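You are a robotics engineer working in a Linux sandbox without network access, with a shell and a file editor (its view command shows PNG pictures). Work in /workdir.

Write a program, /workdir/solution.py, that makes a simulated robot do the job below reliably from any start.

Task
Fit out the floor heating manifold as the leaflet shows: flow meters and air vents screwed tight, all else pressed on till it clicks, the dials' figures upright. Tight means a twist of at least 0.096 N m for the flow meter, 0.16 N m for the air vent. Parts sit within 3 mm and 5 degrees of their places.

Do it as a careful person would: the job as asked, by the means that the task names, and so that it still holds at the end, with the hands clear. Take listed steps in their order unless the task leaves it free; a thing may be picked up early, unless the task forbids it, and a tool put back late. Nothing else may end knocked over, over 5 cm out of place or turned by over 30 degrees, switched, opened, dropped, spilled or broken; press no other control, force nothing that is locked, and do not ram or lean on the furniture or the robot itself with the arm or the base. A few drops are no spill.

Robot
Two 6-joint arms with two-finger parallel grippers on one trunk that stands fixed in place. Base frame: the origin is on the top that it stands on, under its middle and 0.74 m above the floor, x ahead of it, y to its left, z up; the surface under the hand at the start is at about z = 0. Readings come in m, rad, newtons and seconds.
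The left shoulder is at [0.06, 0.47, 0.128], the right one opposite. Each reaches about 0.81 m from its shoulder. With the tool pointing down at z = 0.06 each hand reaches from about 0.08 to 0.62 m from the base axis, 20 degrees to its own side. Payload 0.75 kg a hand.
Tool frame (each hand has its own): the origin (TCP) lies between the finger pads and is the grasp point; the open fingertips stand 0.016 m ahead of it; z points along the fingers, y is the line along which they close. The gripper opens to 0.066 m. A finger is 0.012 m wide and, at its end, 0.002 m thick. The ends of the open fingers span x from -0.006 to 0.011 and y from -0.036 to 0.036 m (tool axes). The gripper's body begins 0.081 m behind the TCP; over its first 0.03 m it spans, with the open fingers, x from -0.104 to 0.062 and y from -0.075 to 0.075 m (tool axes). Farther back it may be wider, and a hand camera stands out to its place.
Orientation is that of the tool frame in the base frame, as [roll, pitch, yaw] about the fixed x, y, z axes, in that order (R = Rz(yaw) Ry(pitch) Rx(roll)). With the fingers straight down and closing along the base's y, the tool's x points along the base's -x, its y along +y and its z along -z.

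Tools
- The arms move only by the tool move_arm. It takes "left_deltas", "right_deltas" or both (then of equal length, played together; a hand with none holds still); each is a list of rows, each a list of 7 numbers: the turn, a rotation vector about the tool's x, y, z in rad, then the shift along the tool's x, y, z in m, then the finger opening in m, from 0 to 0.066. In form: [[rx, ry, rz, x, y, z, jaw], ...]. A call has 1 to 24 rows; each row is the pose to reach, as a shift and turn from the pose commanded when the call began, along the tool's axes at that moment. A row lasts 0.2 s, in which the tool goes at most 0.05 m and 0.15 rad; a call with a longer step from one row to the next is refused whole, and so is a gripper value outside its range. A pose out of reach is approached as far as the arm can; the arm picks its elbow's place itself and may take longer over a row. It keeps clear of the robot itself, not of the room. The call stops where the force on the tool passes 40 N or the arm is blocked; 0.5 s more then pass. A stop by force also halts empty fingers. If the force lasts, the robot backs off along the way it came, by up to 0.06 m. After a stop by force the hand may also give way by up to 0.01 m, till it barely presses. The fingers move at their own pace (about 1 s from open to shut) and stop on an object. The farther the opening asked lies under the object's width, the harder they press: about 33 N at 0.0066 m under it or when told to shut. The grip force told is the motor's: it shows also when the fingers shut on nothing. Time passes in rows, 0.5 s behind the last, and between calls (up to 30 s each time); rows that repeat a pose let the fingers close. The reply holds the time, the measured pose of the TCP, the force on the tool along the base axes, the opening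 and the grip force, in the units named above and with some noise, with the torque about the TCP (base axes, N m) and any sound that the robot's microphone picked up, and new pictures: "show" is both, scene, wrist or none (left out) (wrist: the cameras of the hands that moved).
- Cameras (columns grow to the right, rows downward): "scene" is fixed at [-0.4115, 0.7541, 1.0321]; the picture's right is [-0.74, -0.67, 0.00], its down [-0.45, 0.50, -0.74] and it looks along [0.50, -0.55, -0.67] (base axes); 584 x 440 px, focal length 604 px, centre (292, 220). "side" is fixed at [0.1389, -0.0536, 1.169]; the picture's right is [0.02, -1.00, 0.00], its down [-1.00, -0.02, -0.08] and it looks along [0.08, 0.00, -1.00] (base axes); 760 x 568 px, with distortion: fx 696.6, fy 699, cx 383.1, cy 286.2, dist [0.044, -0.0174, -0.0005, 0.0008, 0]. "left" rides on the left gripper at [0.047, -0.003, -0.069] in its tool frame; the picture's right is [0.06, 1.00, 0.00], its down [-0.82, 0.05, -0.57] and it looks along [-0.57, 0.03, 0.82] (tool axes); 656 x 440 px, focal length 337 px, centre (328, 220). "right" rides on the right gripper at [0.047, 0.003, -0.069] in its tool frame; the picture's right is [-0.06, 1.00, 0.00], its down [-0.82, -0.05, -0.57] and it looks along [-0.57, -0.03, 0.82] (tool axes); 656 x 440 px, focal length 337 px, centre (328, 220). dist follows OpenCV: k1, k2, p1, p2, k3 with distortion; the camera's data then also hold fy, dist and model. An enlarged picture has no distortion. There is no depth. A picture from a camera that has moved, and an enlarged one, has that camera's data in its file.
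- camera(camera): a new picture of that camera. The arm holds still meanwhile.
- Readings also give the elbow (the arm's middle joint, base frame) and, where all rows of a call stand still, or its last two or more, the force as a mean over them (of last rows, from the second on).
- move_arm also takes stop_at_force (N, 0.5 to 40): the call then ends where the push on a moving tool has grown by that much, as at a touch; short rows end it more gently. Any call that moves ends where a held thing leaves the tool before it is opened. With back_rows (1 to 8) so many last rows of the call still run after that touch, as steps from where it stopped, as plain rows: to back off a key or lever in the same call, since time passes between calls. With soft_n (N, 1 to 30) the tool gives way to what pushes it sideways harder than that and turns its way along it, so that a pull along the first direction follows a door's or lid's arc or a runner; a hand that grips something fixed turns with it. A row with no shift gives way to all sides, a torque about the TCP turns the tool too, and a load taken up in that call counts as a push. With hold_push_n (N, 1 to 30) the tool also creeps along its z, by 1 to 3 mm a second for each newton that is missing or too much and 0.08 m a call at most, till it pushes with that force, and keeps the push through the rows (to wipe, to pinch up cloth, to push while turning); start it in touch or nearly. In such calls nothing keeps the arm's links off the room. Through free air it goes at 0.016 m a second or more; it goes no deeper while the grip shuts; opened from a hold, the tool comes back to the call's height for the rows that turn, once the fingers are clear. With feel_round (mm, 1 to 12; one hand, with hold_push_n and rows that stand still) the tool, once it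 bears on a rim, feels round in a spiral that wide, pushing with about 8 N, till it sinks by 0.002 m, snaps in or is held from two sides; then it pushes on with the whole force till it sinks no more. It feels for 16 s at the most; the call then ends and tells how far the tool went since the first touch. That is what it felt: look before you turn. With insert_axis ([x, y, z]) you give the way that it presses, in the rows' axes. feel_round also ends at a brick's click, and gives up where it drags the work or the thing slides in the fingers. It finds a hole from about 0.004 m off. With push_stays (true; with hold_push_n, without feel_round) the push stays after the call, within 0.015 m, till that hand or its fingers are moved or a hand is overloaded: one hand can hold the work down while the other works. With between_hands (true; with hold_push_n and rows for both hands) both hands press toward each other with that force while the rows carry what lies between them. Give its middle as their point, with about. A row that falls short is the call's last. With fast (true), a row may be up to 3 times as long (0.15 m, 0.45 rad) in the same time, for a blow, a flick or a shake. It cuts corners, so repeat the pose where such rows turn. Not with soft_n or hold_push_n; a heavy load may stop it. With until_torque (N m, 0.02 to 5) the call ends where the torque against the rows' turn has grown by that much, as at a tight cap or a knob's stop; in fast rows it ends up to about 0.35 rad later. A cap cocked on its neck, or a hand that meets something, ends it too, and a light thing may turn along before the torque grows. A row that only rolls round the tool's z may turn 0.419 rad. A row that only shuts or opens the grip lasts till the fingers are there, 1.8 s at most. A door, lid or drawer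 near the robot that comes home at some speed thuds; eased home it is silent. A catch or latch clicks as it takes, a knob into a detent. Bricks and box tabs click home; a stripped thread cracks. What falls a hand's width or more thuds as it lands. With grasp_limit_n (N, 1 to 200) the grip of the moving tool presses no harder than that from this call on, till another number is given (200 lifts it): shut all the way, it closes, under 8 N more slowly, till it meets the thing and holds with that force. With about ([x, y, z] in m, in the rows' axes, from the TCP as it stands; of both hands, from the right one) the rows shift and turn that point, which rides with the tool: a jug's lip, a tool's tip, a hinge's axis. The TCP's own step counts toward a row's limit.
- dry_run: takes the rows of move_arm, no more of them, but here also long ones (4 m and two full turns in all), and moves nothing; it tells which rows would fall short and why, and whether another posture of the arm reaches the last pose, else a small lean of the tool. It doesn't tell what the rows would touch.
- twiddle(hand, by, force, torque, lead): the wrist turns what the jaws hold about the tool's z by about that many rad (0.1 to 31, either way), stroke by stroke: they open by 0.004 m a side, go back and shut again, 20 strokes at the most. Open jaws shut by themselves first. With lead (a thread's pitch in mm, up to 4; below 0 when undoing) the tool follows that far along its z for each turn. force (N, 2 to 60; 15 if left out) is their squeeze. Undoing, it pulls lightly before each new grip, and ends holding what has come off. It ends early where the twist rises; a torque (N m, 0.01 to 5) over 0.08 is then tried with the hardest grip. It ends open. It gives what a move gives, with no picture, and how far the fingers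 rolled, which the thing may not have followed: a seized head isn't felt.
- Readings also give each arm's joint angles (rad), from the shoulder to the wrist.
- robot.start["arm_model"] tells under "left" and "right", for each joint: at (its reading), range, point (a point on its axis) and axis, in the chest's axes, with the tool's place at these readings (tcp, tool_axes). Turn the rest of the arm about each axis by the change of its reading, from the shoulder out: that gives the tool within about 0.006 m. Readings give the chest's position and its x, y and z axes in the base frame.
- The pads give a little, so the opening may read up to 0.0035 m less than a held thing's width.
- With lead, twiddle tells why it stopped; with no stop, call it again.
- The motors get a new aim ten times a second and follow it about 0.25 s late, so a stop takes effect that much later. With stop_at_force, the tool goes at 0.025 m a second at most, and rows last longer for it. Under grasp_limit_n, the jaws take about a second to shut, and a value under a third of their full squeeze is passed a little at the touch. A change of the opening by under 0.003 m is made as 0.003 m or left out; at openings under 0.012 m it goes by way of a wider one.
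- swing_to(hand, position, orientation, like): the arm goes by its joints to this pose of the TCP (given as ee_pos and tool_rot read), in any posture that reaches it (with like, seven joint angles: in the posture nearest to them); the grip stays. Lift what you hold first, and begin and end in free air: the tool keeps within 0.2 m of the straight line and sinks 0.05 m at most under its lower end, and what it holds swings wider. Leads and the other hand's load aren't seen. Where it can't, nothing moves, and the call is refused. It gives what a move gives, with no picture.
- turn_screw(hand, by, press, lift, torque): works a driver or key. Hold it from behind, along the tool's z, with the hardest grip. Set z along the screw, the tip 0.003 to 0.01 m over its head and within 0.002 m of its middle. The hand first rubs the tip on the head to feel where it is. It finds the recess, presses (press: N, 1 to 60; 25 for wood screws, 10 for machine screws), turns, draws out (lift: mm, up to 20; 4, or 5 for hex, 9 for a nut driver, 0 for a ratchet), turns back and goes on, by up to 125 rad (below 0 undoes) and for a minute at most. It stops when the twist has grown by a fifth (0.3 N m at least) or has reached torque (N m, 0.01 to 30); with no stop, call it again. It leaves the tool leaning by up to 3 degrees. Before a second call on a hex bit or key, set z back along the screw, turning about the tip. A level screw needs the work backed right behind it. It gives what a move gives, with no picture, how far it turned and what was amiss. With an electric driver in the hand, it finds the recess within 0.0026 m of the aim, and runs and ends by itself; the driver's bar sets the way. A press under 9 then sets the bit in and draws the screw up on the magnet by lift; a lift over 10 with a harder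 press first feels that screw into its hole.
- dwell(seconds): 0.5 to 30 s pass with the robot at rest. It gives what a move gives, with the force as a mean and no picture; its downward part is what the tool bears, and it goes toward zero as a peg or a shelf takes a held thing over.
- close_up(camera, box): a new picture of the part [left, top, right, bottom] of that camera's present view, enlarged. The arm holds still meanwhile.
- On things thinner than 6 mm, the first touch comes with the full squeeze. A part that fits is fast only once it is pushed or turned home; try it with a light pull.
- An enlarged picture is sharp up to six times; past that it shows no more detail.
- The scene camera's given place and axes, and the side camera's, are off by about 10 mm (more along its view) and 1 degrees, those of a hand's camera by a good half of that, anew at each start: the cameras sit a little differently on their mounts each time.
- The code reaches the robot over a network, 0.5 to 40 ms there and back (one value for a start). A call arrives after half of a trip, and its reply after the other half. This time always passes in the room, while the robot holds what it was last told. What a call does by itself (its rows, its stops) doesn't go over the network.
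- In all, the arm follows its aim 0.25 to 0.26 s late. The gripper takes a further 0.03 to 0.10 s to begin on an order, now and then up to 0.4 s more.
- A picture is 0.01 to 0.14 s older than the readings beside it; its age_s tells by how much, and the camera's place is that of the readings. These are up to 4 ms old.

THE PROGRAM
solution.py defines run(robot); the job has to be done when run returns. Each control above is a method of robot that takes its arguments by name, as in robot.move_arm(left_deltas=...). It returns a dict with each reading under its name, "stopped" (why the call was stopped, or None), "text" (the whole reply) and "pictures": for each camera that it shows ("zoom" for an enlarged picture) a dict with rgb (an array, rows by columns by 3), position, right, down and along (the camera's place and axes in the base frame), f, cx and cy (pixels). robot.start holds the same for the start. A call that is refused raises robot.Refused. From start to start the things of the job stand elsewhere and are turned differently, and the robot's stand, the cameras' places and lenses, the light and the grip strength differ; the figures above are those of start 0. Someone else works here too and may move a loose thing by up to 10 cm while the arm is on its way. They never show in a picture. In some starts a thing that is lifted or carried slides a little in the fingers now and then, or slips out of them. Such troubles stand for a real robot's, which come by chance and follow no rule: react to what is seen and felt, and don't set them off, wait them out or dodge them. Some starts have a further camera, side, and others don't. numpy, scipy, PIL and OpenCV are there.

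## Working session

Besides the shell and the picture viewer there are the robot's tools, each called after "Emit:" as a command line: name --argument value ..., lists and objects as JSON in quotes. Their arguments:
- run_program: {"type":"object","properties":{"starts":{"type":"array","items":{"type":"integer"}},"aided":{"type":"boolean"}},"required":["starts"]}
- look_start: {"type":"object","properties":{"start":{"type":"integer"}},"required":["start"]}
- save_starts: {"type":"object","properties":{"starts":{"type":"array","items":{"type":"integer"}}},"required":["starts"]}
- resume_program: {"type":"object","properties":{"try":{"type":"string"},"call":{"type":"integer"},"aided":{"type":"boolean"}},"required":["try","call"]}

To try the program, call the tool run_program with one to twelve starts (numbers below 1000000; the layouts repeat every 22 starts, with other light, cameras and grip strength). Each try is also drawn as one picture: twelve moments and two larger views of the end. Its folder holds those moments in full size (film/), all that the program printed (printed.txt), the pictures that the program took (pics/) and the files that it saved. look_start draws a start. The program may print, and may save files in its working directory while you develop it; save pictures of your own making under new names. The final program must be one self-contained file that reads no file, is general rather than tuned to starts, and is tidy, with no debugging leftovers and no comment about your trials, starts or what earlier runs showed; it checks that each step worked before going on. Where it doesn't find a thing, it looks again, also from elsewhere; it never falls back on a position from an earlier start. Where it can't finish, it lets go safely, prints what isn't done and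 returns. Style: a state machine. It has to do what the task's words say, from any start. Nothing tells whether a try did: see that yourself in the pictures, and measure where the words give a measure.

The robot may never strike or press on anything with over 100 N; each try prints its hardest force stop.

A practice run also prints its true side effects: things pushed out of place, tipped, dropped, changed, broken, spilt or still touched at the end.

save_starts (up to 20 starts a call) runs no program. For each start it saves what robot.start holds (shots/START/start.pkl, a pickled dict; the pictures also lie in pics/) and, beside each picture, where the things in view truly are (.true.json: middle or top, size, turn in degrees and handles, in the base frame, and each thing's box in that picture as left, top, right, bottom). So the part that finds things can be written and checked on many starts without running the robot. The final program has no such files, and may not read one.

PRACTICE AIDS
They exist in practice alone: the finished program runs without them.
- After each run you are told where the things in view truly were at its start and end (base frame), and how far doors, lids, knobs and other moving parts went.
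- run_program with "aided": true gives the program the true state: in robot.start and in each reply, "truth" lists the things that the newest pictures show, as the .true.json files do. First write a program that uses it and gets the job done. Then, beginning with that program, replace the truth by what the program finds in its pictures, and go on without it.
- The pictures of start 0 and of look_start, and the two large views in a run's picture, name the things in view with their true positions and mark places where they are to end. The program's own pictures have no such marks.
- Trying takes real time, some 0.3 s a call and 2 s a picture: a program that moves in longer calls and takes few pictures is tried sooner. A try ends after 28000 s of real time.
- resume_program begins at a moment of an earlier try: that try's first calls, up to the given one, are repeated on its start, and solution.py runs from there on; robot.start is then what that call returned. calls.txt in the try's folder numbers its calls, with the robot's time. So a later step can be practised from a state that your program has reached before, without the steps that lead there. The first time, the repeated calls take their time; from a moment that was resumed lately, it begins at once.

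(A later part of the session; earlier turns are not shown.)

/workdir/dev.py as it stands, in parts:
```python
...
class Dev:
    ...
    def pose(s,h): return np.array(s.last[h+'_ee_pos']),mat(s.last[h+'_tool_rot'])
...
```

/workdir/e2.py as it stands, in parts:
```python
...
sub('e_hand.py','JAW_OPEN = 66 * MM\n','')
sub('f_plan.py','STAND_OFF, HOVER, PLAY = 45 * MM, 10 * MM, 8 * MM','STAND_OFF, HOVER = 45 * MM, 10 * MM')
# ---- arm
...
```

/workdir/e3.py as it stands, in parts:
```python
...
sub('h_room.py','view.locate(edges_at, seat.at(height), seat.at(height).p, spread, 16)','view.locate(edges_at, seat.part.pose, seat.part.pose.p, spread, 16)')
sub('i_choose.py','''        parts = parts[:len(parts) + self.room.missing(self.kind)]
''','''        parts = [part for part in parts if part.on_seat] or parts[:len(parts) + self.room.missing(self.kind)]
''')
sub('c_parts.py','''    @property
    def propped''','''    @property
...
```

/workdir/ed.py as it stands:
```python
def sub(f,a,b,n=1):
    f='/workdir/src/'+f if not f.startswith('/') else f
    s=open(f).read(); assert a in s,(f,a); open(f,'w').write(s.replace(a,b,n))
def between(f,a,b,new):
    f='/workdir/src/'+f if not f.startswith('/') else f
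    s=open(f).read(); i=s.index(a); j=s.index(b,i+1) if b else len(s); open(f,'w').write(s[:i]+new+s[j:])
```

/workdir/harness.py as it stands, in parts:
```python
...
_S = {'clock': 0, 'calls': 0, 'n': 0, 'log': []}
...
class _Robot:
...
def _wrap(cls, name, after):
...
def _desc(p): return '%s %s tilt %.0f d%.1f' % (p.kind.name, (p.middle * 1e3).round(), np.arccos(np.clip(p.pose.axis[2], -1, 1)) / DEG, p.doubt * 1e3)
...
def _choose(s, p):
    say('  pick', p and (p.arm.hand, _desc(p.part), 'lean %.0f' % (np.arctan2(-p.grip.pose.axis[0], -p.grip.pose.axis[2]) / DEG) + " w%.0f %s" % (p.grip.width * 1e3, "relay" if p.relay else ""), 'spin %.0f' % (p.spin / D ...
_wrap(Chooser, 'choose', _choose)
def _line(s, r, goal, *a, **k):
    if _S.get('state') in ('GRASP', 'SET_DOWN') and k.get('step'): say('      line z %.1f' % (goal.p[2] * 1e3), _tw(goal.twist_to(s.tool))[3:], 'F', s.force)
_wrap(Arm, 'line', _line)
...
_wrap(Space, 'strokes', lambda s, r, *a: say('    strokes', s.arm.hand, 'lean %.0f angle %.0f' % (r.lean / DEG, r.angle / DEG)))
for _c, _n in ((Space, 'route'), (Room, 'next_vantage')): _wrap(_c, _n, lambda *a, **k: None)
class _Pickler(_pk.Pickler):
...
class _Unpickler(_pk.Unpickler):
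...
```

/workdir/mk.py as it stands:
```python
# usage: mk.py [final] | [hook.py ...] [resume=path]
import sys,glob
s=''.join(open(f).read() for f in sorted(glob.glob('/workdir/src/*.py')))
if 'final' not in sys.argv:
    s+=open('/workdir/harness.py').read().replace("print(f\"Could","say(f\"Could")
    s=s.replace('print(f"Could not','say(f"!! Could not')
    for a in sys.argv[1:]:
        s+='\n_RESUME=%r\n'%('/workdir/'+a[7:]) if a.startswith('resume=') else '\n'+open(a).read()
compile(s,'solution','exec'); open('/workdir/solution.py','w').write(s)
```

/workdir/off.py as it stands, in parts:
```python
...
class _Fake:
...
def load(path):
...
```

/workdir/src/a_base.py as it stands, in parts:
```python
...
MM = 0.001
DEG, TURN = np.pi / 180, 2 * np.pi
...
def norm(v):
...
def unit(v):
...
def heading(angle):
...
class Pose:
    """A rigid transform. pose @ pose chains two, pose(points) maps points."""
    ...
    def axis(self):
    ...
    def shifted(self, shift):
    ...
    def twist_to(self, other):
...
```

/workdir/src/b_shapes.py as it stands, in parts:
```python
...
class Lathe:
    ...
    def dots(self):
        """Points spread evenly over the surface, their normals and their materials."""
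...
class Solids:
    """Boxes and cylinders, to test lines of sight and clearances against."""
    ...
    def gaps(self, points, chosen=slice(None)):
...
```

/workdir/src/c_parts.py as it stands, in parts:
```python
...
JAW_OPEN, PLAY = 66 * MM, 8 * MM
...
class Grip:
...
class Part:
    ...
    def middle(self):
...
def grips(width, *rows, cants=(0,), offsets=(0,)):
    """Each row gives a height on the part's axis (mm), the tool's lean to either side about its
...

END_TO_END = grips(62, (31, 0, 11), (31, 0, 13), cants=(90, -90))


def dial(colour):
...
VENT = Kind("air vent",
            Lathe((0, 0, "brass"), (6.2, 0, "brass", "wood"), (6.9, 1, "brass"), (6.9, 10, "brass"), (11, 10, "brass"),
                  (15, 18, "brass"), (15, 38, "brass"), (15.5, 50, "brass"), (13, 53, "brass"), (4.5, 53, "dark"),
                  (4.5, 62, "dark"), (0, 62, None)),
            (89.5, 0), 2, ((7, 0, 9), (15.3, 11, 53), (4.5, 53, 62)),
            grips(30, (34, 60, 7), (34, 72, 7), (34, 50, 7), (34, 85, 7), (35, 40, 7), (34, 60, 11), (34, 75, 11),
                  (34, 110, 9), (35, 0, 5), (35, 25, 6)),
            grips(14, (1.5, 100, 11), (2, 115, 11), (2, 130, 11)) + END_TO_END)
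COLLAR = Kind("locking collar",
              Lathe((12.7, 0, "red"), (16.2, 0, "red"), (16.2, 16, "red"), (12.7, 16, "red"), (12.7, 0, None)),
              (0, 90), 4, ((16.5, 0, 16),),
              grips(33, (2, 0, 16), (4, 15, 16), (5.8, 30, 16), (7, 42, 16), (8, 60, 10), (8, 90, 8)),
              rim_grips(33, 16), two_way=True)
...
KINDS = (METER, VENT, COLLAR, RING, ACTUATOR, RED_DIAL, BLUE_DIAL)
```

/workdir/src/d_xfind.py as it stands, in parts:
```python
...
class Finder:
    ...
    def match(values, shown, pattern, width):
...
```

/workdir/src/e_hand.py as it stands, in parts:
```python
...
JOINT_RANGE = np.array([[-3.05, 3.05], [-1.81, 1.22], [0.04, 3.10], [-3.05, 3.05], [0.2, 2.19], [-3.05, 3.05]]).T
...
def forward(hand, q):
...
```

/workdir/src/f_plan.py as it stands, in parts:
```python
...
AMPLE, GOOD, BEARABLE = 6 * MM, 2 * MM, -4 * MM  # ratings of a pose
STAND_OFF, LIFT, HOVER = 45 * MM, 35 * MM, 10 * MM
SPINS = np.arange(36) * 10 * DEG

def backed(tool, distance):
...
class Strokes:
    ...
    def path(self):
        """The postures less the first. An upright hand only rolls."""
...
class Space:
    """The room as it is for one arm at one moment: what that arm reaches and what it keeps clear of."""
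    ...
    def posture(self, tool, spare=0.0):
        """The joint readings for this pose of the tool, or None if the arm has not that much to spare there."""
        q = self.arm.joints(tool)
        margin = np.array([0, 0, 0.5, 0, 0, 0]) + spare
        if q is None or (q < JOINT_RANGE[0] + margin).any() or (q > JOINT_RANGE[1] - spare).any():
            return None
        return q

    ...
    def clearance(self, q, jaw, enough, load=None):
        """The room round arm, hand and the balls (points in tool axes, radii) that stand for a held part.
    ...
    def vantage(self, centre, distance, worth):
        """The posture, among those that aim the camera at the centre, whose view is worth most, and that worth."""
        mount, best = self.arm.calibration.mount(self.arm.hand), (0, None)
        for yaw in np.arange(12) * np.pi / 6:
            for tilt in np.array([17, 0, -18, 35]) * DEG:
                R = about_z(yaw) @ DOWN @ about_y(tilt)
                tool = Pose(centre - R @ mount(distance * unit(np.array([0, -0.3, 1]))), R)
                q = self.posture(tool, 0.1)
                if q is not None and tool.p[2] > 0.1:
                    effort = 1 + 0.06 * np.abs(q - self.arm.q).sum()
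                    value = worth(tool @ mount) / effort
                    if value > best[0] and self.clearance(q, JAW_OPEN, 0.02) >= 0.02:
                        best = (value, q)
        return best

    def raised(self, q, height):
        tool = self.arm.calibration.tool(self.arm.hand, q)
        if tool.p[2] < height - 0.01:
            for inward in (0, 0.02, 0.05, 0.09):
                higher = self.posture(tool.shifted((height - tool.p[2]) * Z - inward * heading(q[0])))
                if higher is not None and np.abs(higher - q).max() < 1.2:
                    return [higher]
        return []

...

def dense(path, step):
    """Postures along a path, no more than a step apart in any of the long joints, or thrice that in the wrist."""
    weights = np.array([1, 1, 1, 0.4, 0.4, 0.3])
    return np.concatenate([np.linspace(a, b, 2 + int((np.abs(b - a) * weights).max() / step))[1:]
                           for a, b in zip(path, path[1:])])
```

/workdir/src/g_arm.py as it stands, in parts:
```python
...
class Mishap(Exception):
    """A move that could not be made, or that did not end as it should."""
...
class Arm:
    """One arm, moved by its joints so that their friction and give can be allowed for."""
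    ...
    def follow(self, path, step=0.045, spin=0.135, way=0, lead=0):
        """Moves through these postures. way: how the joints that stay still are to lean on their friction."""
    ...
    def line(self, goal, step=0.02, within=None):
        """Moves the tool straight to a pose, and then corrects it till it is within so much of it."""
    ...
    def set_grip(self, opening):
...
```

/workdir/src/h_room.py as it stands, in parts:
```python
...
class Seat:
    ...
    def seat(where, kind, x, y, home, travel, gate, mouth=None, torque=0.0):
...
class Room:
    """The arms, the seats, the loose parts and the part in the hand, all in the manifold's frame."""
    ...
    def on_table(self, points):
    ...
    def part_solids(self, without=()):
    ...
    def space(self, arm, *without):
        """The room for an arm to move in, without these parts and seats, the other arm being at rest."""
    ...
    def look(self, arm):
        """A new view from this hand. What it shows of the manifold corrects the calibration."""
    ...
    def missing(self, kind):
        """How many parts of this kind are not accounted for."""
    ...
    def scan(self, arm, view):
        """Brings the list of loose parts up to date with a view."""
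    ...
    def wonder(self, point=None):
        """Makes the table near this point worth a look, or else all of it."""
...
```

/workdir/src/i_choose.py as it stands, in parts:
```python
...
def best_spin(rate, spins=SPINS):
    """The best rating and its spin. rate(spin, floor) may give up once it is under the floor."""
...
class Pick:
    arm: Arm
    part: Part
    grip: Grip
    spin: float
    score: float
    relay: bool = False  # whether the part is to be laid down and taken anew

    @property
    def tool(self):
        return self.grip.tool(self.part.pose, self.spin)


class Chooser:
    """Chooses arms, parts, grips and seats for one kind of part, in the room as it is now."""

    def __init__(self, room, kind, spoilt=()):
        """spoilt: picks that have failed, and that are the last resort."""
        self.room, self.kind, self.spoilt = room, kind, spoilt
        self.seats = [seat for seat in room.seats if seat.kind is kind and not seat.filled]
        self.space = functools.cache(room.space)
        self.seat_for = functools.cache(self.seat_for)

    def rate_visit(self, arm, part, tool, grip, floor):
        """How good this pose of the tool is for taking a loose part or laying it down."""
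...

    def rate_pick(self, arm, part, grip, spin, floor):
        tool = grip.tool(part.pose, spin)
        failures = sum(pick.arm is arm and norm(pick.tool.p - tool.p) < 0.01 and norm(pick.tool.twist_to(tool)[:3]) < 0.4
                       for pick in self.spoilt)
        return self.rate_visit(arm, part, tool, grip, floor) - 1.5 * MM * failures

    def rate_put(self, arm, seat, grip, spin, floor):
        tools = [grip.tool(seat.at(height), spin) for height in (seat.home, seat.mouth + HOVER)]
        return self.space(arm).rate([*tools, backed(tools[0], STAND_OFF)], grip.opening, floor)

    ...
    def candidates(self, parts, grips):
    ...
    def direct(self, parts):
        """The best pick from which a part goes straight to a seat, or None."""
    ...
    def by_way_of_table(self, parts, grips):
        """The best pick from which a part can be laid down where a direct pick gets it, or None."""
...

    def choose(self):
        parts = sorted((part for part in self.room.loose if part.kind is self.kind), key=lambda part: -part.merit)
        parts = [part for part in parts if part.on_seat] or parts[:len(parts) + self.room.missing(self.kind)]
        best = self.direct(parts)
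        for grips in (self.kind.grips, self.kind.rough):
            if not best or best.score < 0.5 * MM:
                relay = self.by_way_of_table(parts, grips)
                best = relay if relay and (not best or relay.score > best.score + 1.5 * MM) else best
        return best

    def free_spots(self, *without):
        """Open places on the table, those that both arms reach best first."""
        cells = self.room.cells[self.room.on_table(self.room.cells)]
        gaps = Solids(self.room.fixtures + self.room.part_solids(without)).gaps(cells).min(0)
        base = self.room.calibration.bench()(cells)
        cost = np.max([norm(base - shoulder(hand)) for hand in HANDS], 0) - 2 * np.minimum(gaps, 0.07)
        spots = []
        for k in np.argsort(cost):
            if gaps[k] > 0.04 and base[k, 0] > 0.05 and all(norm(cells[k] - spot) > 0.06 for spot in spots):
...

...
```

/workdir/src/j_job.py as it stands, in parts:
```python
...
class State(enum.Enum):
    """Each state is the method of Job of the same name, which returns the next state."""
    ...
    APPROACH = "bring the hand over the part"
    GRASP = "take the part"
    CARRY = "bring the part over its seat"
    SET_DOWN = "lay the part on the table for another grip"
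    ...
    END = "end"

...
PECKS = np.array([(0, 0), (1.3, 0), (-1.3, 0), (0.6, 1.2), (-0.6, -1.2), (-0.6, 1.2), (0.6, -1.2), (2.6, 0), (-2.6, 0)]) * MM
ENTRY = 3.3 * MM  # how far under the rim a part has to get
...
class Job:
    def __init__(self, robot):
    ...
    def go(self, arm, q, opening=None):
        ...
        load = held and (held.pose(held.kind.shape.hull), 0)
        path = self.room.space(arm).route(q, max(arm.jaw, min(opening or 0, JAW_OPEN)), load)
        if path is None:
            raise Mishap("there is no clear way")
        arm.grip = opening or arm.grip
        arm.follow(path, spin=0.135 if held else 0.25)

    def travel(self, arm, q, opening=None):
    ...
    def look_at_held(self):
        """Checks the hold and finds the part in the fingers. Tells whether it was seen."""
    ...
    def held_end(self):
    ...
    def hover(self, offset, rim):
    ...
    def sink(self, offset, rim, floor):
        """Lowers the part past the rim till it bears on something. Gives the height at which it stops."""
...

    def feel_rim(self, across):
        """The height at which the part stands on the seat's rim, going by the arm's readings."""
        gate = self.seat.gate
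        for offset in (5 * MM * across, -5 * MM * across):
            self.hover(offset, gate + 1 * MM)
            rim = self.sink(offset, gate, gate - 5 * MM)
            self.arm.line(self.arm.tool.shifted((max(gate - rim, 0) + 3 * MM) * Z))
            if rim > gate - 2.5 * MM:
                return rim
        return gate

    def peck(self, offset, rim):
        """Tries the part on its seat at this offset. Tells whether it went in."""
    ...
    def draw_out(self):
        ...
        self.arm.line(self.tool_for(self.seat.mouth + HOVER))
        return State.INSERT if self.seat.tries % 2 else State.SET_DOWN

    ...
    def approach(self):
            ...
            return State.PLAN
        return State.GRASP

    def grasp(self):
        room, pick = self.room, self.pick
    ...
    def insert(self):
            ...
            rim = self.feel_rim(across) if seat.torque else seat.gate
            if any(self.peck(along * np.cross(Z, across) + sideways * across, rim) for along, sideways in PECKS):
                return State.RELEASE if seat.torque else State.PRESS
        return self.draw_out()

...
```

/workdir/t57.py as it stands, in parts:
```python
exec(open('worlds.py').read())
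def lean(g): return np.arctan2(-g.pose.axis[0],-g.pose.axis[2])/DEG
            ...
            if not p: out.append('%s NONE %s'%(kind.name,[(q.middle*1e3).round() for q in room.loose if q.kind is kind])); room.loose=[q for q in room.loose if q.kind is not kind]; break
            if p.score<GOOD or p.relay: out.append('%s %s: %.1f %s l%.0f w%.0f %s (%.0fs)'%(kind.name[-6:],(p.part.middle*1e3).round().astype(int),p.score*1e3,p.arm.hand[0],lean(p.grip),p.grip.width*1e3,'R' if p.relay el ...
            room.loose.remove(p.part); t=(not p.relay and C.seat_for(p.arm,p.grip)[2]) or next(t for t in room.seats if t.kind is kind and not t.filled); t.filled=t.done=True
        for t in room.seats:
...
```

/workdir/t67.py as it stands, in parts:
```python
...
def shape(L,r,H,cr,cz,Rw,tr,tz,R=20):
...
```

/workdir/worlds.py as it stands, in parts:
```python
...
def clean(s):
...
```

View /workdir/v/a.png

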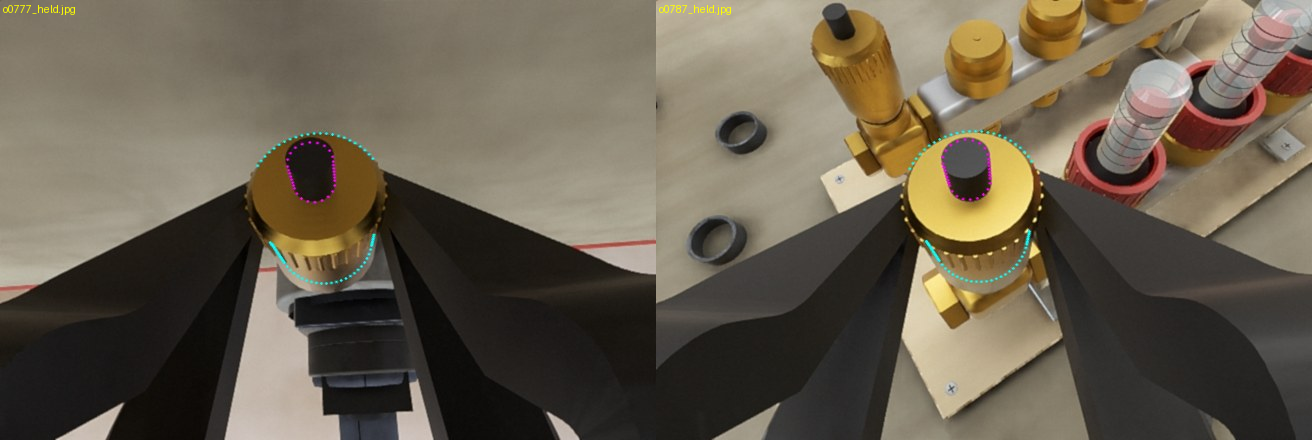

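```bash
cd /workdir && rm -rf src_bak4 && cp -r src src_bak4 && cat > /tmp/e1.py <<'E'
exec(open('/workdir/ed.py').read())
# vent model and cap grips
sub('c_parts.py','(15.5, 50, "brass")','(15.15, 50, "brass")')
sub('c_parts.py','''grips(14, (1.5, 100, 11), (2, 115, 11), (2, 130, 11)) + END_TO_END)''',
 '''grips(14, (1.5, 100, 11), (2, 115, 11), (2, 130, 11)) + END_TO_END
            + grips(9, (61, 80, 12), (60.5, 65, 12), (60, 50, 12), offsets=(0, 2.5, -2.5)))''')
# route
between('f_plan.py','    def raised(self, q, height):','def dense(path, step):','''    def ways_up(self, q, clear):
        """The clear paths from a posture straight up, each a step longer than the last, and on to a folded arm."""
        tool, paths = self.arm.calibration.tool(self.arm.hand, q), [[q]]
        for rise in np.arange(0.035, 0.33 - tool.p[2], 0.035):
            last, higher = paths[-1][-1], self.posture(tool.shifted(rise * Z))
            if higher is None or np.abs(higher - last).max() > 0.6 or not clear(last, higher):
                break
            paths.append([*paths[-1], higher])
        folded = np.array([q[0], -0.3, 1.6, 0, 1.6, q[5]])
        return paths + [[*paths[-1], folded]] * clear(paths[-1][-1], folded)

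    def route(self, goal, jaw, load=None):
        """Postures through which the arm gets to the goal and the pace at which it may, or None if there is no way.

        The room that the arm needs grows with the distance from either end, and so does its height over the table.
        """
        ends = [(forward(self.arm.hand, q).p, self.clearance(q, jaw, ROOMY, load)) for q in (self.arm.q, goal)]

        def clear(a, b):
            for q in dense([a, b], 0.035):
                place = forward(self.arm.hand, q).p
                needed = min(pace * ROOMY, *(there - slack + 0.15 * pace * norm(place - end) for end, there in ends))
                lowest = min(0.11, *(end[2] - 0.04 + 2 * pace * norm((place - end)[:2]) for end, _ in ends))
                if place[2] < lowest or self.clearance(q, jaw, needed, load) < needed:
                    return False
            return True

        for pace, slack, rounds in ((1, 1.5 * MM, 0), (0.6, 3 * MM, 150), (0.25, 6 * MM, 600)):
            if path := join([self.ways_up(q, clear) for q in (self.arm.q, goal)], clear, rounds):
                return path, pace
        return None


def length(path):
    return np.abs(np.diff(path, axis=0) * JOINT_WEIGHTS).max(1).sum()


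def join(trees, clear, rounds):
    """A clear path out along one of the first tree's paths and back along one of the second's, or None.

    Where the two do not meet, they sprout at random for so many rounds.
    """
    chance, pairs = np.random.default_rng(0), list(itertools.product(*trees))
    for count in range(rounds + 1):
        for out, back in sorted(pairs, key=lambda pair: length(pair[0] + pair[1][::-1]))[:6 if count else None]:
            if clear(out[-1], back[-1]):
                return out[1:] + back[::-1]
        side, pairs = count % 2, []
        stem = trees[side][chance.integers(len(trees[side]))]
        step = chance.normal(size=6) * chance.uniform(0.03, 0.3) / JOINT_WEIGHTS
        q = np.clip(stem[-1] + step, LOWEST_JOINTS + 0.1, JOINT_RANGE[1] - 0.1)
        if clear(stem[-1], q):
            trees[side].append([*stem, q])
            pairs = [(trees[side][-1], other)[::1 - 2 * side] for other in trees[1 - side]]
    return None


''')
between('f_plan.py','def dense(path, step):',None,'''def dense(path, step):
    """Postures along a path, no more than a step apart in any of the long joints, or thrice that in the wrist."""
    return np.concatenate([np.linspace(a, b, 2 + int(length([a, b]) / step))[1:] for a, b in zip(path, path[1:])])
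''')
sub('f_plan.py','''        margin = np.array([0, 0, 0.5, 0, 0, 0]) + spare
        if q is None or (q < JOINT_RANGE[0] + margin).any() or (q > JOINT_RANGE[1] - spare).any():''','''        if q is None or (q < LOWEST_JOINTS + spare).any() or (q > JOINT_RANGE[1] - spare).any():''')
sub('f_plan.py','''STAND_OFF, LIFT, HOVER = 45 * MM, 35 * MM, 10 * MM
''','''STAND_OFF, LIFT, HOVER, ROOMY = 45 * MM, 35 * MM, 10 * MM, 20 * MM
JOINT_WEIGHTS = np.array([1, 1, 1, 0.4, 0.4, 0.3])
LOWEST_JOINTS = JOINT_RANGE[0] + (0, 0, 0.5, 0, 0, 0)  # the elbow stays well bent
''')
sub('f_plan.py','self.clearance(q, JAW_OPEN, 0.02) >= 0.02','self.clearance(q, JAW_OPEN, ROOMY) >= ROOMY')
sub('j_job.py','''        path = self.room.space(arm).route(q, max(arm.jaw, min(opening or 0, JAW_OPEN)), load)
        if path is None:
            raise Mishap("there is no clear way")
        arm.grip = opening or arm.grip
        arm.follow(path, spin=0.135 if held else 0.25)
''','''        route = self.room.space(arm).route(q, max(arm.jaw, min(opening or 0, JAW_OPEN)), load)
        if route is None:
            raise Mishap("there is no clear way")
        arm.grip, (path, pace) = opening or arm.grip, route
        arm.follow(path, step=0.045 * pace, spin=(0.135 if held else 0.25) * pace)
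''')
# rim
between('j_job.py','    def feel_rim(self, across):','    def peck(self','''    def feel_rim(self, across):
        """The height at which the part stands on the seat's rim, going by the arm's readings, or None if unclear."""
        gate, rims = self.seat.gate, []
        for offset in (5 * MM * across, -5 * MM * across):
            self.hover(offset, gate + 1 * MM)
            rims.append(self.sink(offset, gate, gate - 6 * MM))
            self.arm.line(self.arm.tool.shifted((max(gate - rims[-1], 0) + 4 * MM) * Z))
            if abs(rims[-1] - gate) < 2 * MM:
                return rims[-1]
        return max(rims) if np.ptp(rims) < 1.5 * MM and abs(max(rims) - gate) < 4.5 * MM else None

''')
sub('j_job.py','''            if any(self.peck(along * np.cross(Z, across) + sideways * across, rim) for along, sideways in PECKS):
                return State.RELEASE if seat.torque else State.PRESS
''','''            if rim and any(self.peck(along * np.cross(Z, across) + sideways * across, rim) for along, sideways in PECKS):
                if not seat.torque:
                    return State.PRESS
                self.look_at_held()
                if rim - self.held_end[2] > 0.6 * ENTRY:
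                    return State.RELEASE
''')
sub('j_job.py','State.INSERT if self.seat.tries % 2 else State.SET_DOWN','State.INSERT if self.seat.tries % 3 else State.SET_DOWN')
E
python3 /tmp/e1.py && cat > t70.py <<'E'
# replay all routes of a run with old/new planner: lengths, paces
exec(open('off.py').read())
import re
def say(*a): pass
def _f(s,path,*a,**k): s.q=np.array(path[-1]); s.aim=s.q
Arm.follow=_f; Arm.swing=lambda s,q: setattr(s,'in_step',True)
class Stop(Exception): pass
def _stop(*a,**k): raise Stop
Room.look=_stop
_r=Space.route; R=[]
def route(s,goal,jaw,load=None):
    t=time.time(); r=_r(s,goal,jaw,load)
    zs=[forward(s.arm.hand,q).p[2] for q in dense([s.arm.q,*r[0]],.05)] if r else [0]
    R.append((r[1] if r else 0,len(r[0]) if r else 0,length([s.arm.q,*r[0]]) if r else 0,time.time()-t,max(zs),load is not None))
    if not r or r[1]<.5 or time.time()-t>1: print('  ',cur,np.round(R[-1],2).tolist())
    return r
Space.route=route
for d in sorted(_g.glob('runs/%s_start*'%sys.argv[1])):
    for l in open(d+'/dev.txt'):
        m=re.match(r'\d+ #(\d+) (APPROACH|CARRY|SCREW|SEARCH|SET_DOWN) ',l)
        if not m: continue
        job,st,_=None,None,None
        f=d+'/j%04d.pk'%int(m[1]); F=_Fake(); F.start=pickle.load(open(d+'/start.pk','rb')); _S['robot']=_Robot(F)
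        job,st,_=_Unpickler(open(f,'rb')).load(); cur=(d[-7:],m[1],st.name)
        if st.name!=m[2] or (m[2] in('SCREW','SEARCH') and int(m[1])%3): continue
        try: getattr(job,st.name.lower())()
        except (Stop,Mishap) as e: pass
R=np.array(R,float); print(len(R),{p:int((R[:,0]==p).sum()) for p in set(R[:,0])},'len %.2f'%R[:,2].mean(),'time %.2f'%R[:,3].mean(),'top z with load %.3f'%R[R[:,5]>0,4].mean())
E
time python3 t70.py 034
```

```text
797 {np.float64(0.6): 16, np.float64(1.0): 781} len 1.20 time 0.05 top z with load 0.232
real	0m58.367s
user	1m2.287s
sys	0m1.172s
```

```bash
cd /workdir && cat > /tmp/e2.py <<'E'
exec(open('/workdir/ed.py').read())
sub('i_choose.py','''    relay: bool = False  # whether the part is to be laid down and taken anew
''','''    relay: bool = False       # whether the part is to be laid down and taken anew
    shove: np.ndarray = None  # how far the fingers are to move along the table, if they only push the part
''')
sub('i_choose.py','''    def __init__(self, room, kind, spoilt=()):
        """spoilt: picks that have failed, and that are the last resort."""''','''    def __init__(self, room, kind, spoilt=(), gone=None):
        """spoilt: picks that have failed, and that are the last resort. gone: a part to think away."""''')
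sub('i_choose.py','''        self.space = functools.cache(room.space)
''','''        self.space = functools.cache(lambda arm, *without: room.space(arm, gone, *without))
''')
between('i_choose.py','    def choose(self):','    def free_spots','''    def best_pick(self, parts):
        best = self.direct(parts)
        for grips in (self.kind.grips, self.kind.rough):
            if not best or best.score < 0.5 * MM:
                relay = self.by_way_of_table(parts, grips)
                best = relay if relay and (not best or relay.score > best.score + 1.5 * MM) else best
        return best

    def shoves(self, part, way):
        """The ways in which the fingertips can get behind a part and push it this far."""
        skin = part.pose(part.kind.shape.hull) - part.middle
        behind = ((skin @ unit(way)).min() - 14 * MM) * unit(way)
        spot, travel = Pose(np.r_[(part.middle + behind)[:2], part.lowest]), way + 8 * MM * unit(way)
        for arm, _, fingers in self.candidates([part], FINGERTIPS):
            def rate(spin, floor):
                tool = fingers.tool(spot, spin)
                score = self.rate_visit(arm, None, tool, fingers, floor) - self.blame(arm, tool)
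                stops = [tool.shifted(share * travel) for share in (0.25, 0.5, 0.75, 1)]
                return score if score <= floor else min(score, self.space(arm, part).rate(
                    [*stops, backed(stops[-1], STAND_OFF)], fingers.opening, floor))

            score, spin = best_spin(rate, SPINS[::2])
            if score > 0:
                yield Pick(arm, part, Grip(part.pose.inv @ fingers.tool(spot, spin), 0), 0, score, shove=travel)

    def best_shove(self, part):
        """The shortest push along the table that gets a part out of a tight place and to a good grip, or None."""
        others = Solids(self.room.fixtures + self.room.part_solids([part]))
        skin, afterwards = part.pose(part.kind.shape.dots[0][::3]), Chooser(self.room, self.kind, gone=part)
        least = min(others.gaps(skin).min(), 0) - 2 * MM
        for distance, bearing in itertools.product((0.04, 0.07, 0.1, 0.13, 0.17), SPINS[::3]):
            way = distance * heading(bearing)
            there = dataclasses.replace(part, pose=part.pose.shifted(way))
            swept = np.concatenate([skin + share * way for share in np.linspace(0, 1, 12)])
            if self.room.on_table(there.middle) and others.gaps(swept).min() > least:
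                pick = next(self.shoves(part, way), None)
                if pick and (onward := afterwards.best_pick([there])) and onward.score > GOOD:
                    return pick
        return None

    def choose(self):
        parts = sorted((part for part in self.room.loose if part.kind is self.kind), key=lambda part: -part.merit)
        parts = [part for part in parts if part.on_seat] or parts[:len(parts) + self.room.missing(self.kind)]
        best = self.best_pick(parts)
        if not best or best.score < -1.5 * MM:
            return next(filter(None, (self.best_shove(part) for part in parts if not part.on_seat)), best)
        return best

''')
between('i_choose.py','    def rate_pick(self','    def rate_put','''    def blame(self, arm, tool):
        """What is taken off the rating of a pose for the failures at it."""
        return 1.5 * MM * sum(pick.arm is arm and norm(pick.tool.p - tool.p) < 0.01
                              and norm(pick.tool.twist_to(tool)[:3]) < 0.4 for pick in self.spoilt)

    def rate_pick(self, arm, part, grip, spin, floor):
        tool = grip.tool(part.pose, spin)
        return self.rate_visit(arm, part, tool, grip, floor) - self.blame(arm, tool)

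''')
sub('c_parts.py','''END_TO_END = grips(62, (31, 0, 11), (31, 0, 13), cants=(90, -90))
''','''END_TO_END = grips(62, (31, 0, 11), (31, 0, 13), cants=(90, -90))
FINGERTIPS = grips(0, (4, 0, 16), (5, 20, 16), (7, 40, 16))  # for pushing, over a point of the table
''')
sub('j_job.py','''    GRASP = "take the part"
''','''    SHOVE = "push the part out of a tight place"
    GRASP = "take the part"
''')
sub('j_job.py','''        return State.GRASP

''','''        return State.GRASP if pick.shove is None else State.SHOVE

    def shove(self):
        pick, arm, part, start = self.pick, self.arm, self.pick.part, self.pick.tool
        arm.set_grip(pick.grip.opening)
        arm.line(backed(start, 20 * MM), within=1 * MM)
        for share in np.linspace(0, 1, 2 + int(norm(pick.shove) / 0.012)):
            arm.line(start.shifted(share * pick.shove), step=6 * MM)
            if norm(start.p + share * pick.shove - arm.tool.p) > 6 * MM:
                break
        part.pose, part.doubt = part.pose.shifted(max(share - 8 * MM / norm(pick.shove), 0) * pick.shove), 15 * MM
        arm.line(backed(arm.tool.shifted(-6 * MM * unit(pick.shove)), STAND_OFF))
        self.room.wonder(part.middle)
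        self.room.scan(arm, self.room.look(arm))
        return State.PLAN

''')
E
python3 /tmp/e2.py && sed -i "s/'R' if p.relay else ''/'R' if p.relay else '' if p.shove is None else 'SHOVE%s'%(p.shove*1e3).round()/; s/if p.score<GOOD or p.relay:/if p.score<0.5*MM or p.shove is not None or p.grip.width<.01:/; s/t=(not p.relay and/t=(not p.relay and p.shove is None and/" t57.py && (python3 t57.py 0 7 8 10 14 > /tmp/a.txt 2>&1 &) ; python3 t57.py 15 17 19 20 21 > /tmp/b.txt 2>&1; sleep 5; cat /tmp/a.txt /tmp/b.txt
```

```text
0 3s r vent [ 32 213  15]: -0.2 l l-80 w9 R (1s)
7 5s r vent [-71 214  17]: 1.0 l l-68 w0 SHOVE[-48.   0.   0.] (2s)
   (lost flow meter [ 36.1 227.8  10.3] 96 )
   (lost flow meter [-113.2    5.6   19.3] 65 )
8 3s  meter [ 36 226  11]: -1.2 l l-0 w62 R (1s)
10 2s  meter [169  85  11]: -0.8 r l-130 w16 R (0s)
14 3s r vent [144  78  15]: 3.2 r l65 w9 R (0s)
15 2s  meter [110 187  11]: 0.2 l l-0 w62 R (1s)
17 4s  meter [-36 218  11]: -1.2 l l-90 w16 R (1s)
19 2s e dial [117  94  18]: -1.1 r l23 w40 R (1s)
20 3s  meter [ 67 224  11]: -2.6 l l-0 w62 R (1s)
21 4s  meter [ 88 218  11]: -1.9 l l-0 w62 R (2s)
```

```bash
cd /workdir && cat > t71.py <<'E'
exec(open('worlds.py').read())
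for s,xy in ((20,(67,224)),(21,(88,218)),(17,(-36,218)),(19,(117,94)),(10,(169,85))):
    job=clean(s); room=job.room
    part=min(room.loose,key=lambda p:norm(p.middle[:2]*1e3-xy)); 
    print(s,_desc(part),'axis',part.pose.axis.round(2),[ (p.kind.name[-5:],(p.middle[:2]*1e3).round().tolist()) for p in room.loose if p is not part and norm(p.middle-part.middle)<.2])
    for t in room.seats:
        if KINDS.index(t.kind)<KINDS.index(part.kind) or t.kind in(COLLAR,) and part.kind is VENT: t.filled=t.done=True
    self=Chooser(room,part.kind)
    others = Solids(self.room.fixtures + self.room.part_solids([part]))
    skin, afterwards = part.pose(part.kind.shape.dots[0][::3]), Chooser(self.room, self.kind, gone=part)
    least = min(others.gaps(skin).min(), 0) - 2 * MM
    for distance, bearing in itertools.product((0.04, 0.07, 0.1, 0.13, 0.17), SPINS[::3]):
        way = distance * heading(bearing)
        there = dataclasses.replace(part, pose=part.pose.shifted(way))
        swept = np.concatenate([skin + share * way for share in np.linspace(0, 1, 12)])
        if others.gaps(swept).min() > least:
            pick = next(self.shoves(part, way), None); on=afterwards.best_pick([there]) if pick else None
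            print('   ',distance,round(bearing/DEG),pick and round(pick.score*1e3,1),on and round(on.score*1e3,1),end=';')
    print()
E
python3 t71.py
```

```text
20 flow meter [ 67. 224.  11.] tilt 96 d5.0 axis [-1.   0.1 -0.1] [('meter', [183.0, 165.0]), (' vent', [-18.0, 397.0]), (' dial', [148.0, 51.0]), (' dial', [195.0, 341.0])]
    0.04 0 None None;    0.04 180 None None;    0.04 330 None None;    0.07 0 None None;    0.07 180 None None;    0.1 0 None None;    0.1 180 None None;    0.13 0 None None;    0.13 180 None None;    0.17 0 None None;    0.17 180 None None;
21 flow meter [ 88. 218.  11.] tilt 96 d4.9 axis [-1.   0.2 -0.1] [(' vent', [-10.0, 219.0]), (' dial', [107.0, 375.0])]
    0.04 0 None None;    0.04 180 3.3 -1.6;    0.04 330 None None;    0.07 0 None None;    0.07 330 None None;    0.1 0 None None;    0.1 330 None None;
17 flow meter [-36. 218.  11.] tilt 96 d8.1 axis [ 0.9 -0.3 -0.1] [('meter', [144.0, 178.0]), ('meter', [-115.0, 377.0]), (' vent', [131.0, 114.0])]
    0.04 0 0.6 0.5;    0.04 180 None None;    0.07 0 0.6 -1.6;    0.07 180 None None;    0.1 0 None None;    0.1 180 None None;    0.13 0 None None;    0.13 180 None None;    0.17 0 None None;    0.17 180 None None;
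19 blue dial [117.  94.  18.] tilt 0 d6.5 axis [0. 0. 1.] [('ollar', [153.0, -90.0]), ('ollar', [158.0, 2.0]), (' vent', [-26.0, 213.0])]
    0.04 0 None None;    0.04 30 None None;    0.04 60 None None;    0.04 90 None None;    0.04 120 None None;    0.04 240 None None;    0.04 270 None None;    0.04 300 None None;    0.04 330 None None;    0.07 0 None None;    0.07 30 None None;    0.07 60 None None;    0.07 90 None None;    0.07 270 None None;    0.07 300 None None;    0.07 330 None None;    0.1 30 None None;    0.1 60 None None;    0.1 90 None None;    0.1 270 None None;    0.1 330 None None;    0.13 60 None None;    0.13 270 None None;    0.17 60 None None;    0.17 270 None None;
10 flow meter [169.  85.  11.] tilt 96 d7.0 axis [ 0.1  1.  -0.1] [('ollar', [149.0, -49.0]), (' dial', [119.0, 159.0])]
    0.04 0 None None;    0.04 30 None None;    0.04 60 3.3 0.8;    0.04 90 2.7 1.8;    0.04 120 3.3 0.2;    0.04 150 None None;    0.04 180 None None;    0.04 210 None None;    0.04 240 None None;    0.04 270 None None;    0.04 300 None None;    0.04 330 None None;    0.07 60 None None;    0.07 90 4.2 5.2;    0.07 120 None None;    0.07 150 None None;    0.07 210 None None;    0.07 240 None None;    0.07 270 None None;    0.07 300 None None;    0.1 60 None None;    0.1 90 4.9 5.2;    0.1 240 None None;    0.1 270 None None;    0.1 300 None None;    0.13 90 None None;    0.17 90 None None;
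```

```bash
cd /workdir && cat > /tmp/e3.py <<'E'
exec(open('/workdir/ed.py').read())
sub('c_parts.py','FINGERTIPS = grips(0, (4, 0, 16), (5, 20, 16), (7, 40, 16))','FINGERTIPS = grips(0, (5, 0, 16), (6, 15, 16), (7.5, 35, 16), cants=(0, 15, -15))')
between('i_choose.py','    def shoves(self','    def choose(self):','''    def shoves(self, part, way):
        """The ways in which the fingertips can get behind a part and push it this far."""
        ahead, skin = unit(way), part.pose(part.kind.shape.hull) - part.middle
        behind = np.r_[part.middle[:2], part.lowest] + ((skin @ ahead).min() - 14 * MM) * ahead
        travel = way + 8 * MM * ahead
        for aside, (arm, _, fingers) in itertools.product((0, 5 * MM, -5 * MM), self.candidates([part], FINGERTIPS)):
            spot = Pose(behind + aside * np.cross(Z, ahead))

            def rate(spin, floor):
                tool = fingers.tool(spot, spin)
                score = self.rate_visit(arm, None, tool, fingers, max(floor, 0)) - self.blame(arm, tool)
                stops = [tool.shifted(share * travel) for share in (0.2, 0.4, 0.6, 0.8, 1)]
                return score if score <= max(floor, 0) else min(score, self.space(arm, part).rate(
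                    [*stops, backed(stops[-1], STAND_OFF)], fingers.opening, floor))

            score, spin = best_spin(rate, SPINS[::3])
            if score > 0:
                yield Pick(arm, part, Grip(part.pose.inv @ fingers.tool(spot, spin), 0), 0, score, shove=travel)

    def best_shove(self, part):
        """The shortest push along the table that gets a part out of a tight place and to a good grip, or None."""
        others = Solids(self.room.fixtures + self.room.part_solids([part]))
        skin, afterwards = part.pose(part.kind.shape.dots[0][::3]), Chooser(self.room, self.kind, gone=part)
        least, bearings = min(others.gaps(skin).min(), 0) - 2 * MM, list(SPINS[::3])
        for distance in (0.04, 0.07, 0.1, 0.13, 0.17):
            for bearing in bearings.copy():
                way = distance * heading(bearing)
                there = dataclasses.replace(part, pose=part.pose.shifted(way))
                swept = np.concatenate([skin + share * way for share in np.linspace(0, 1, 12)])
                free = self.room.on_table(there.middle) and others.gaps(swept).min() > least
                if not free or not (pick := next(self.shoves(part, way), None)):
                    bearings.remove(bearing)
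                elif (onward := afterwards.best_pick([there])) and onward.score > GOOD:
                    return pick
        return None

''')
E
python3 /tmp/e3.py; time python3 t71.py
```

```text
20 flow meter [ 67. 224.  11.] tilt 96 d5.0 axis [-1.   0.1 -0.1] [('meter', [183.0, 165.0]), (' vent', [-18.0, 397.0]), (' dial', [148.0, 51.0]), (' dial', [195.0, 341.0])]
    0.04 0 2.0 1.5;    0.04 180 2.0 -0.9;    0.04 330 None None;    0.07 0 2.0 -0.8;    0.07 180 2.0 -0.9;    0.1 0 2.0 -1.7;    0.1 180 2.0 -0.9;    0.13 0 2.0 5.2;    0.13 180 2.0 -0.9;    0.17 0 None None;    0.17 180 2.0 5.7;
21 flow meter [ 88. 218.  11.] tilt 96 d4.9 axis [-1.   0.2 -0.1] [(' vent', [-10.0, 219.0]), (' dial', [107.0, 375.0])]
    0.04 0 2.4 1.6;    0.04 180 3.6 -1.6;    0.04 330 None None;    0.07 0 2.4 -0.7;    0.07 330 None None;    0.1 0 2.4 3.9;    0.1 330 None None;
17 flow meter [-36. 218.  11.] tilt 96 d8.1 axis [ 0.9 -0.3 -0.1] [('meter', [144.0, 178.0]), ('meter', [-115.0, 377.0]), (' vent', [131.0, 114.0])]
    0.04 0 1.7 0.5;    0.04 180 1.2 -0.9;    0.07 0 2.1 -1.6;    0.07 180 1.2 2.7;    0.1 0 2.1 -1.9;    0.1 180 1.2 3.0;    0.13 0 2.1 2.5;    0.13 180 1.2 1.1;    0.17 0 2.1 2.3;    0.17 180 1.2 3.9;
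19 blue dial [117.  94.  18.] tilt 0 d6.5 axis [0. 0. 1.] [('ollar', [153.0, -90.0]), ('ollar', [158.0, 2.0]), (' vent', [-26.0, 213.0])]
    0.04 0 None None;    0.04 30 None None;    0.04 60 None None;    0.04 90 None None;    0.04 120 None None;    0.04 240 None None;    0.04 270 None None;    0.04 300 None None;    0.04 330 None None;    0.07 0 None None;    0.07 30 None None;    0.07 60 None None;    0.07 90 None None;    0.07 270 None None;    0.07 300 None None;    0.07 330 None None;    0.1 30 None None;    0.1 60 None None;    0.1 90 None None;    0.1 270 None None;    0.1 330 None None;    0.13 60 None None;    0.13 270 None None;    0.17 60 None None;    0.17 270 None None;
10 flow meter [169.  85.  11.] tilt 96 d7.0 axis [ 0.1  1.  -0.1] [('ollar', [149.0, -49.0]), (' dial', [119.0, 159.0])]
    0.04 0 None None;    0.04 30 None None;    0.04 60 3.3 0.8;    0.04 90 5.5 1.8;    0.04 120 2.8 0.2;    0.04 150 None None;    0.04 180 None None;    0.04 210 None None;    0.04 240 None None;    0.04 270 None None;    0.04 300 0.2 3.4;    0.04 330 None None;    0.07 60 None None;    0.07 90 5.5 5.2;    0.07 120 0.5 None;    0.07 150 None None;    0.07 210 None None;    0.07 240 None None;    0.07 270 None None;    0.07 300 2.0 2.2;    0.1 60 None None;    0.1 90 3.5 5.2;    0.1 240 None None;    0.1 270 None None;    0.1 300 None None;    0.13 90 None None;    0.17 90 None None;
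real	0m19.383s
user	0m19.284s
sys	0m0.284s
```

```bash
cd /workdir && cat > h_cap.py <<'E'
def _HOOK(job,state,nxt):
    if job.mishaps>14 or _S['clock']>2400: return State.FINISH if state is not State.FINISH and nxt is not State.END else nxt
    return nxt
E
python3 - <<'E'
exec(open('/workdir/ed.py').read())
sub('/workdir/harness.py','''"relay" if p.relay else "")''','''"relay" if p.relay else "" if p.shove is None else "SHOVE %s" % (p.shove * 1e3))''')
sub('/workdir/harness.py',"in ('GRASP', 'SET_DOWN') and","in ('GRASP', 'SET_DOWN', 'SHOVE') and")
sub('/workdir/harness.py',"for _c, _n in ((Space, 'route'), (Room, 'next_vantage')): _wrap(_c, _n, lambda *a, **k: None)","_wrap(Room, 'next_vantage', lambda *a, **k: None)\n_wrap(Space, 'route', lambda s, r, *a, **k: r and r[1] < 1 and say('    route pace', r[1], len(r[0])))")
E
python3 mk.py h_cap.py && python3 t57.py 7 20 21 && cat sm.sh && df -h /workdir | tail -1; du -sh runs
```

```text
7 4s r vent [-71 214  17]: 1.5 l l-81 w0 SHOVE[-48.   0.   0.] (1s)
20 5s  meter [ 67 224  11]: 2.0 l l-94 w0 SHOVE[138.   0.   0.] (4s)
21 4s  meter [ 88 218  11]: 2.4 l l-92 w0 SHOVE[108.   0.   0.] (2s)
#!/bin/bash
# summary of mishaps and sounds per start
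for d in runs/$1_start*; do echo "== $d $(grep -c ' INSERT' $d/dev.txt) ins $(grep -c ' SET_DOWN' $d/dev.txt) set $(grep -c ' SEARCH' $d/dev.txt) srch $(grep -c ' SCREW' $d/dev.txt) scr $(grep -c ' APPROACH' $d/dev.txt) appr $(grep -c 'sink off' $d/dev.txt) sinks $(grep -c 'heard: snap' $d/dev.txt) snaps $(grep -c 'look [lr] free' $d/dev.txt) free"; grep "!!\|thud\|crack\|Traceback\|seated.*False" $d/dev.txt | cut -c1-${2:-150} | head -${3:-12}; done
/dev/vda        252G  8.1G   74G  10% /
6.0G	runs
```

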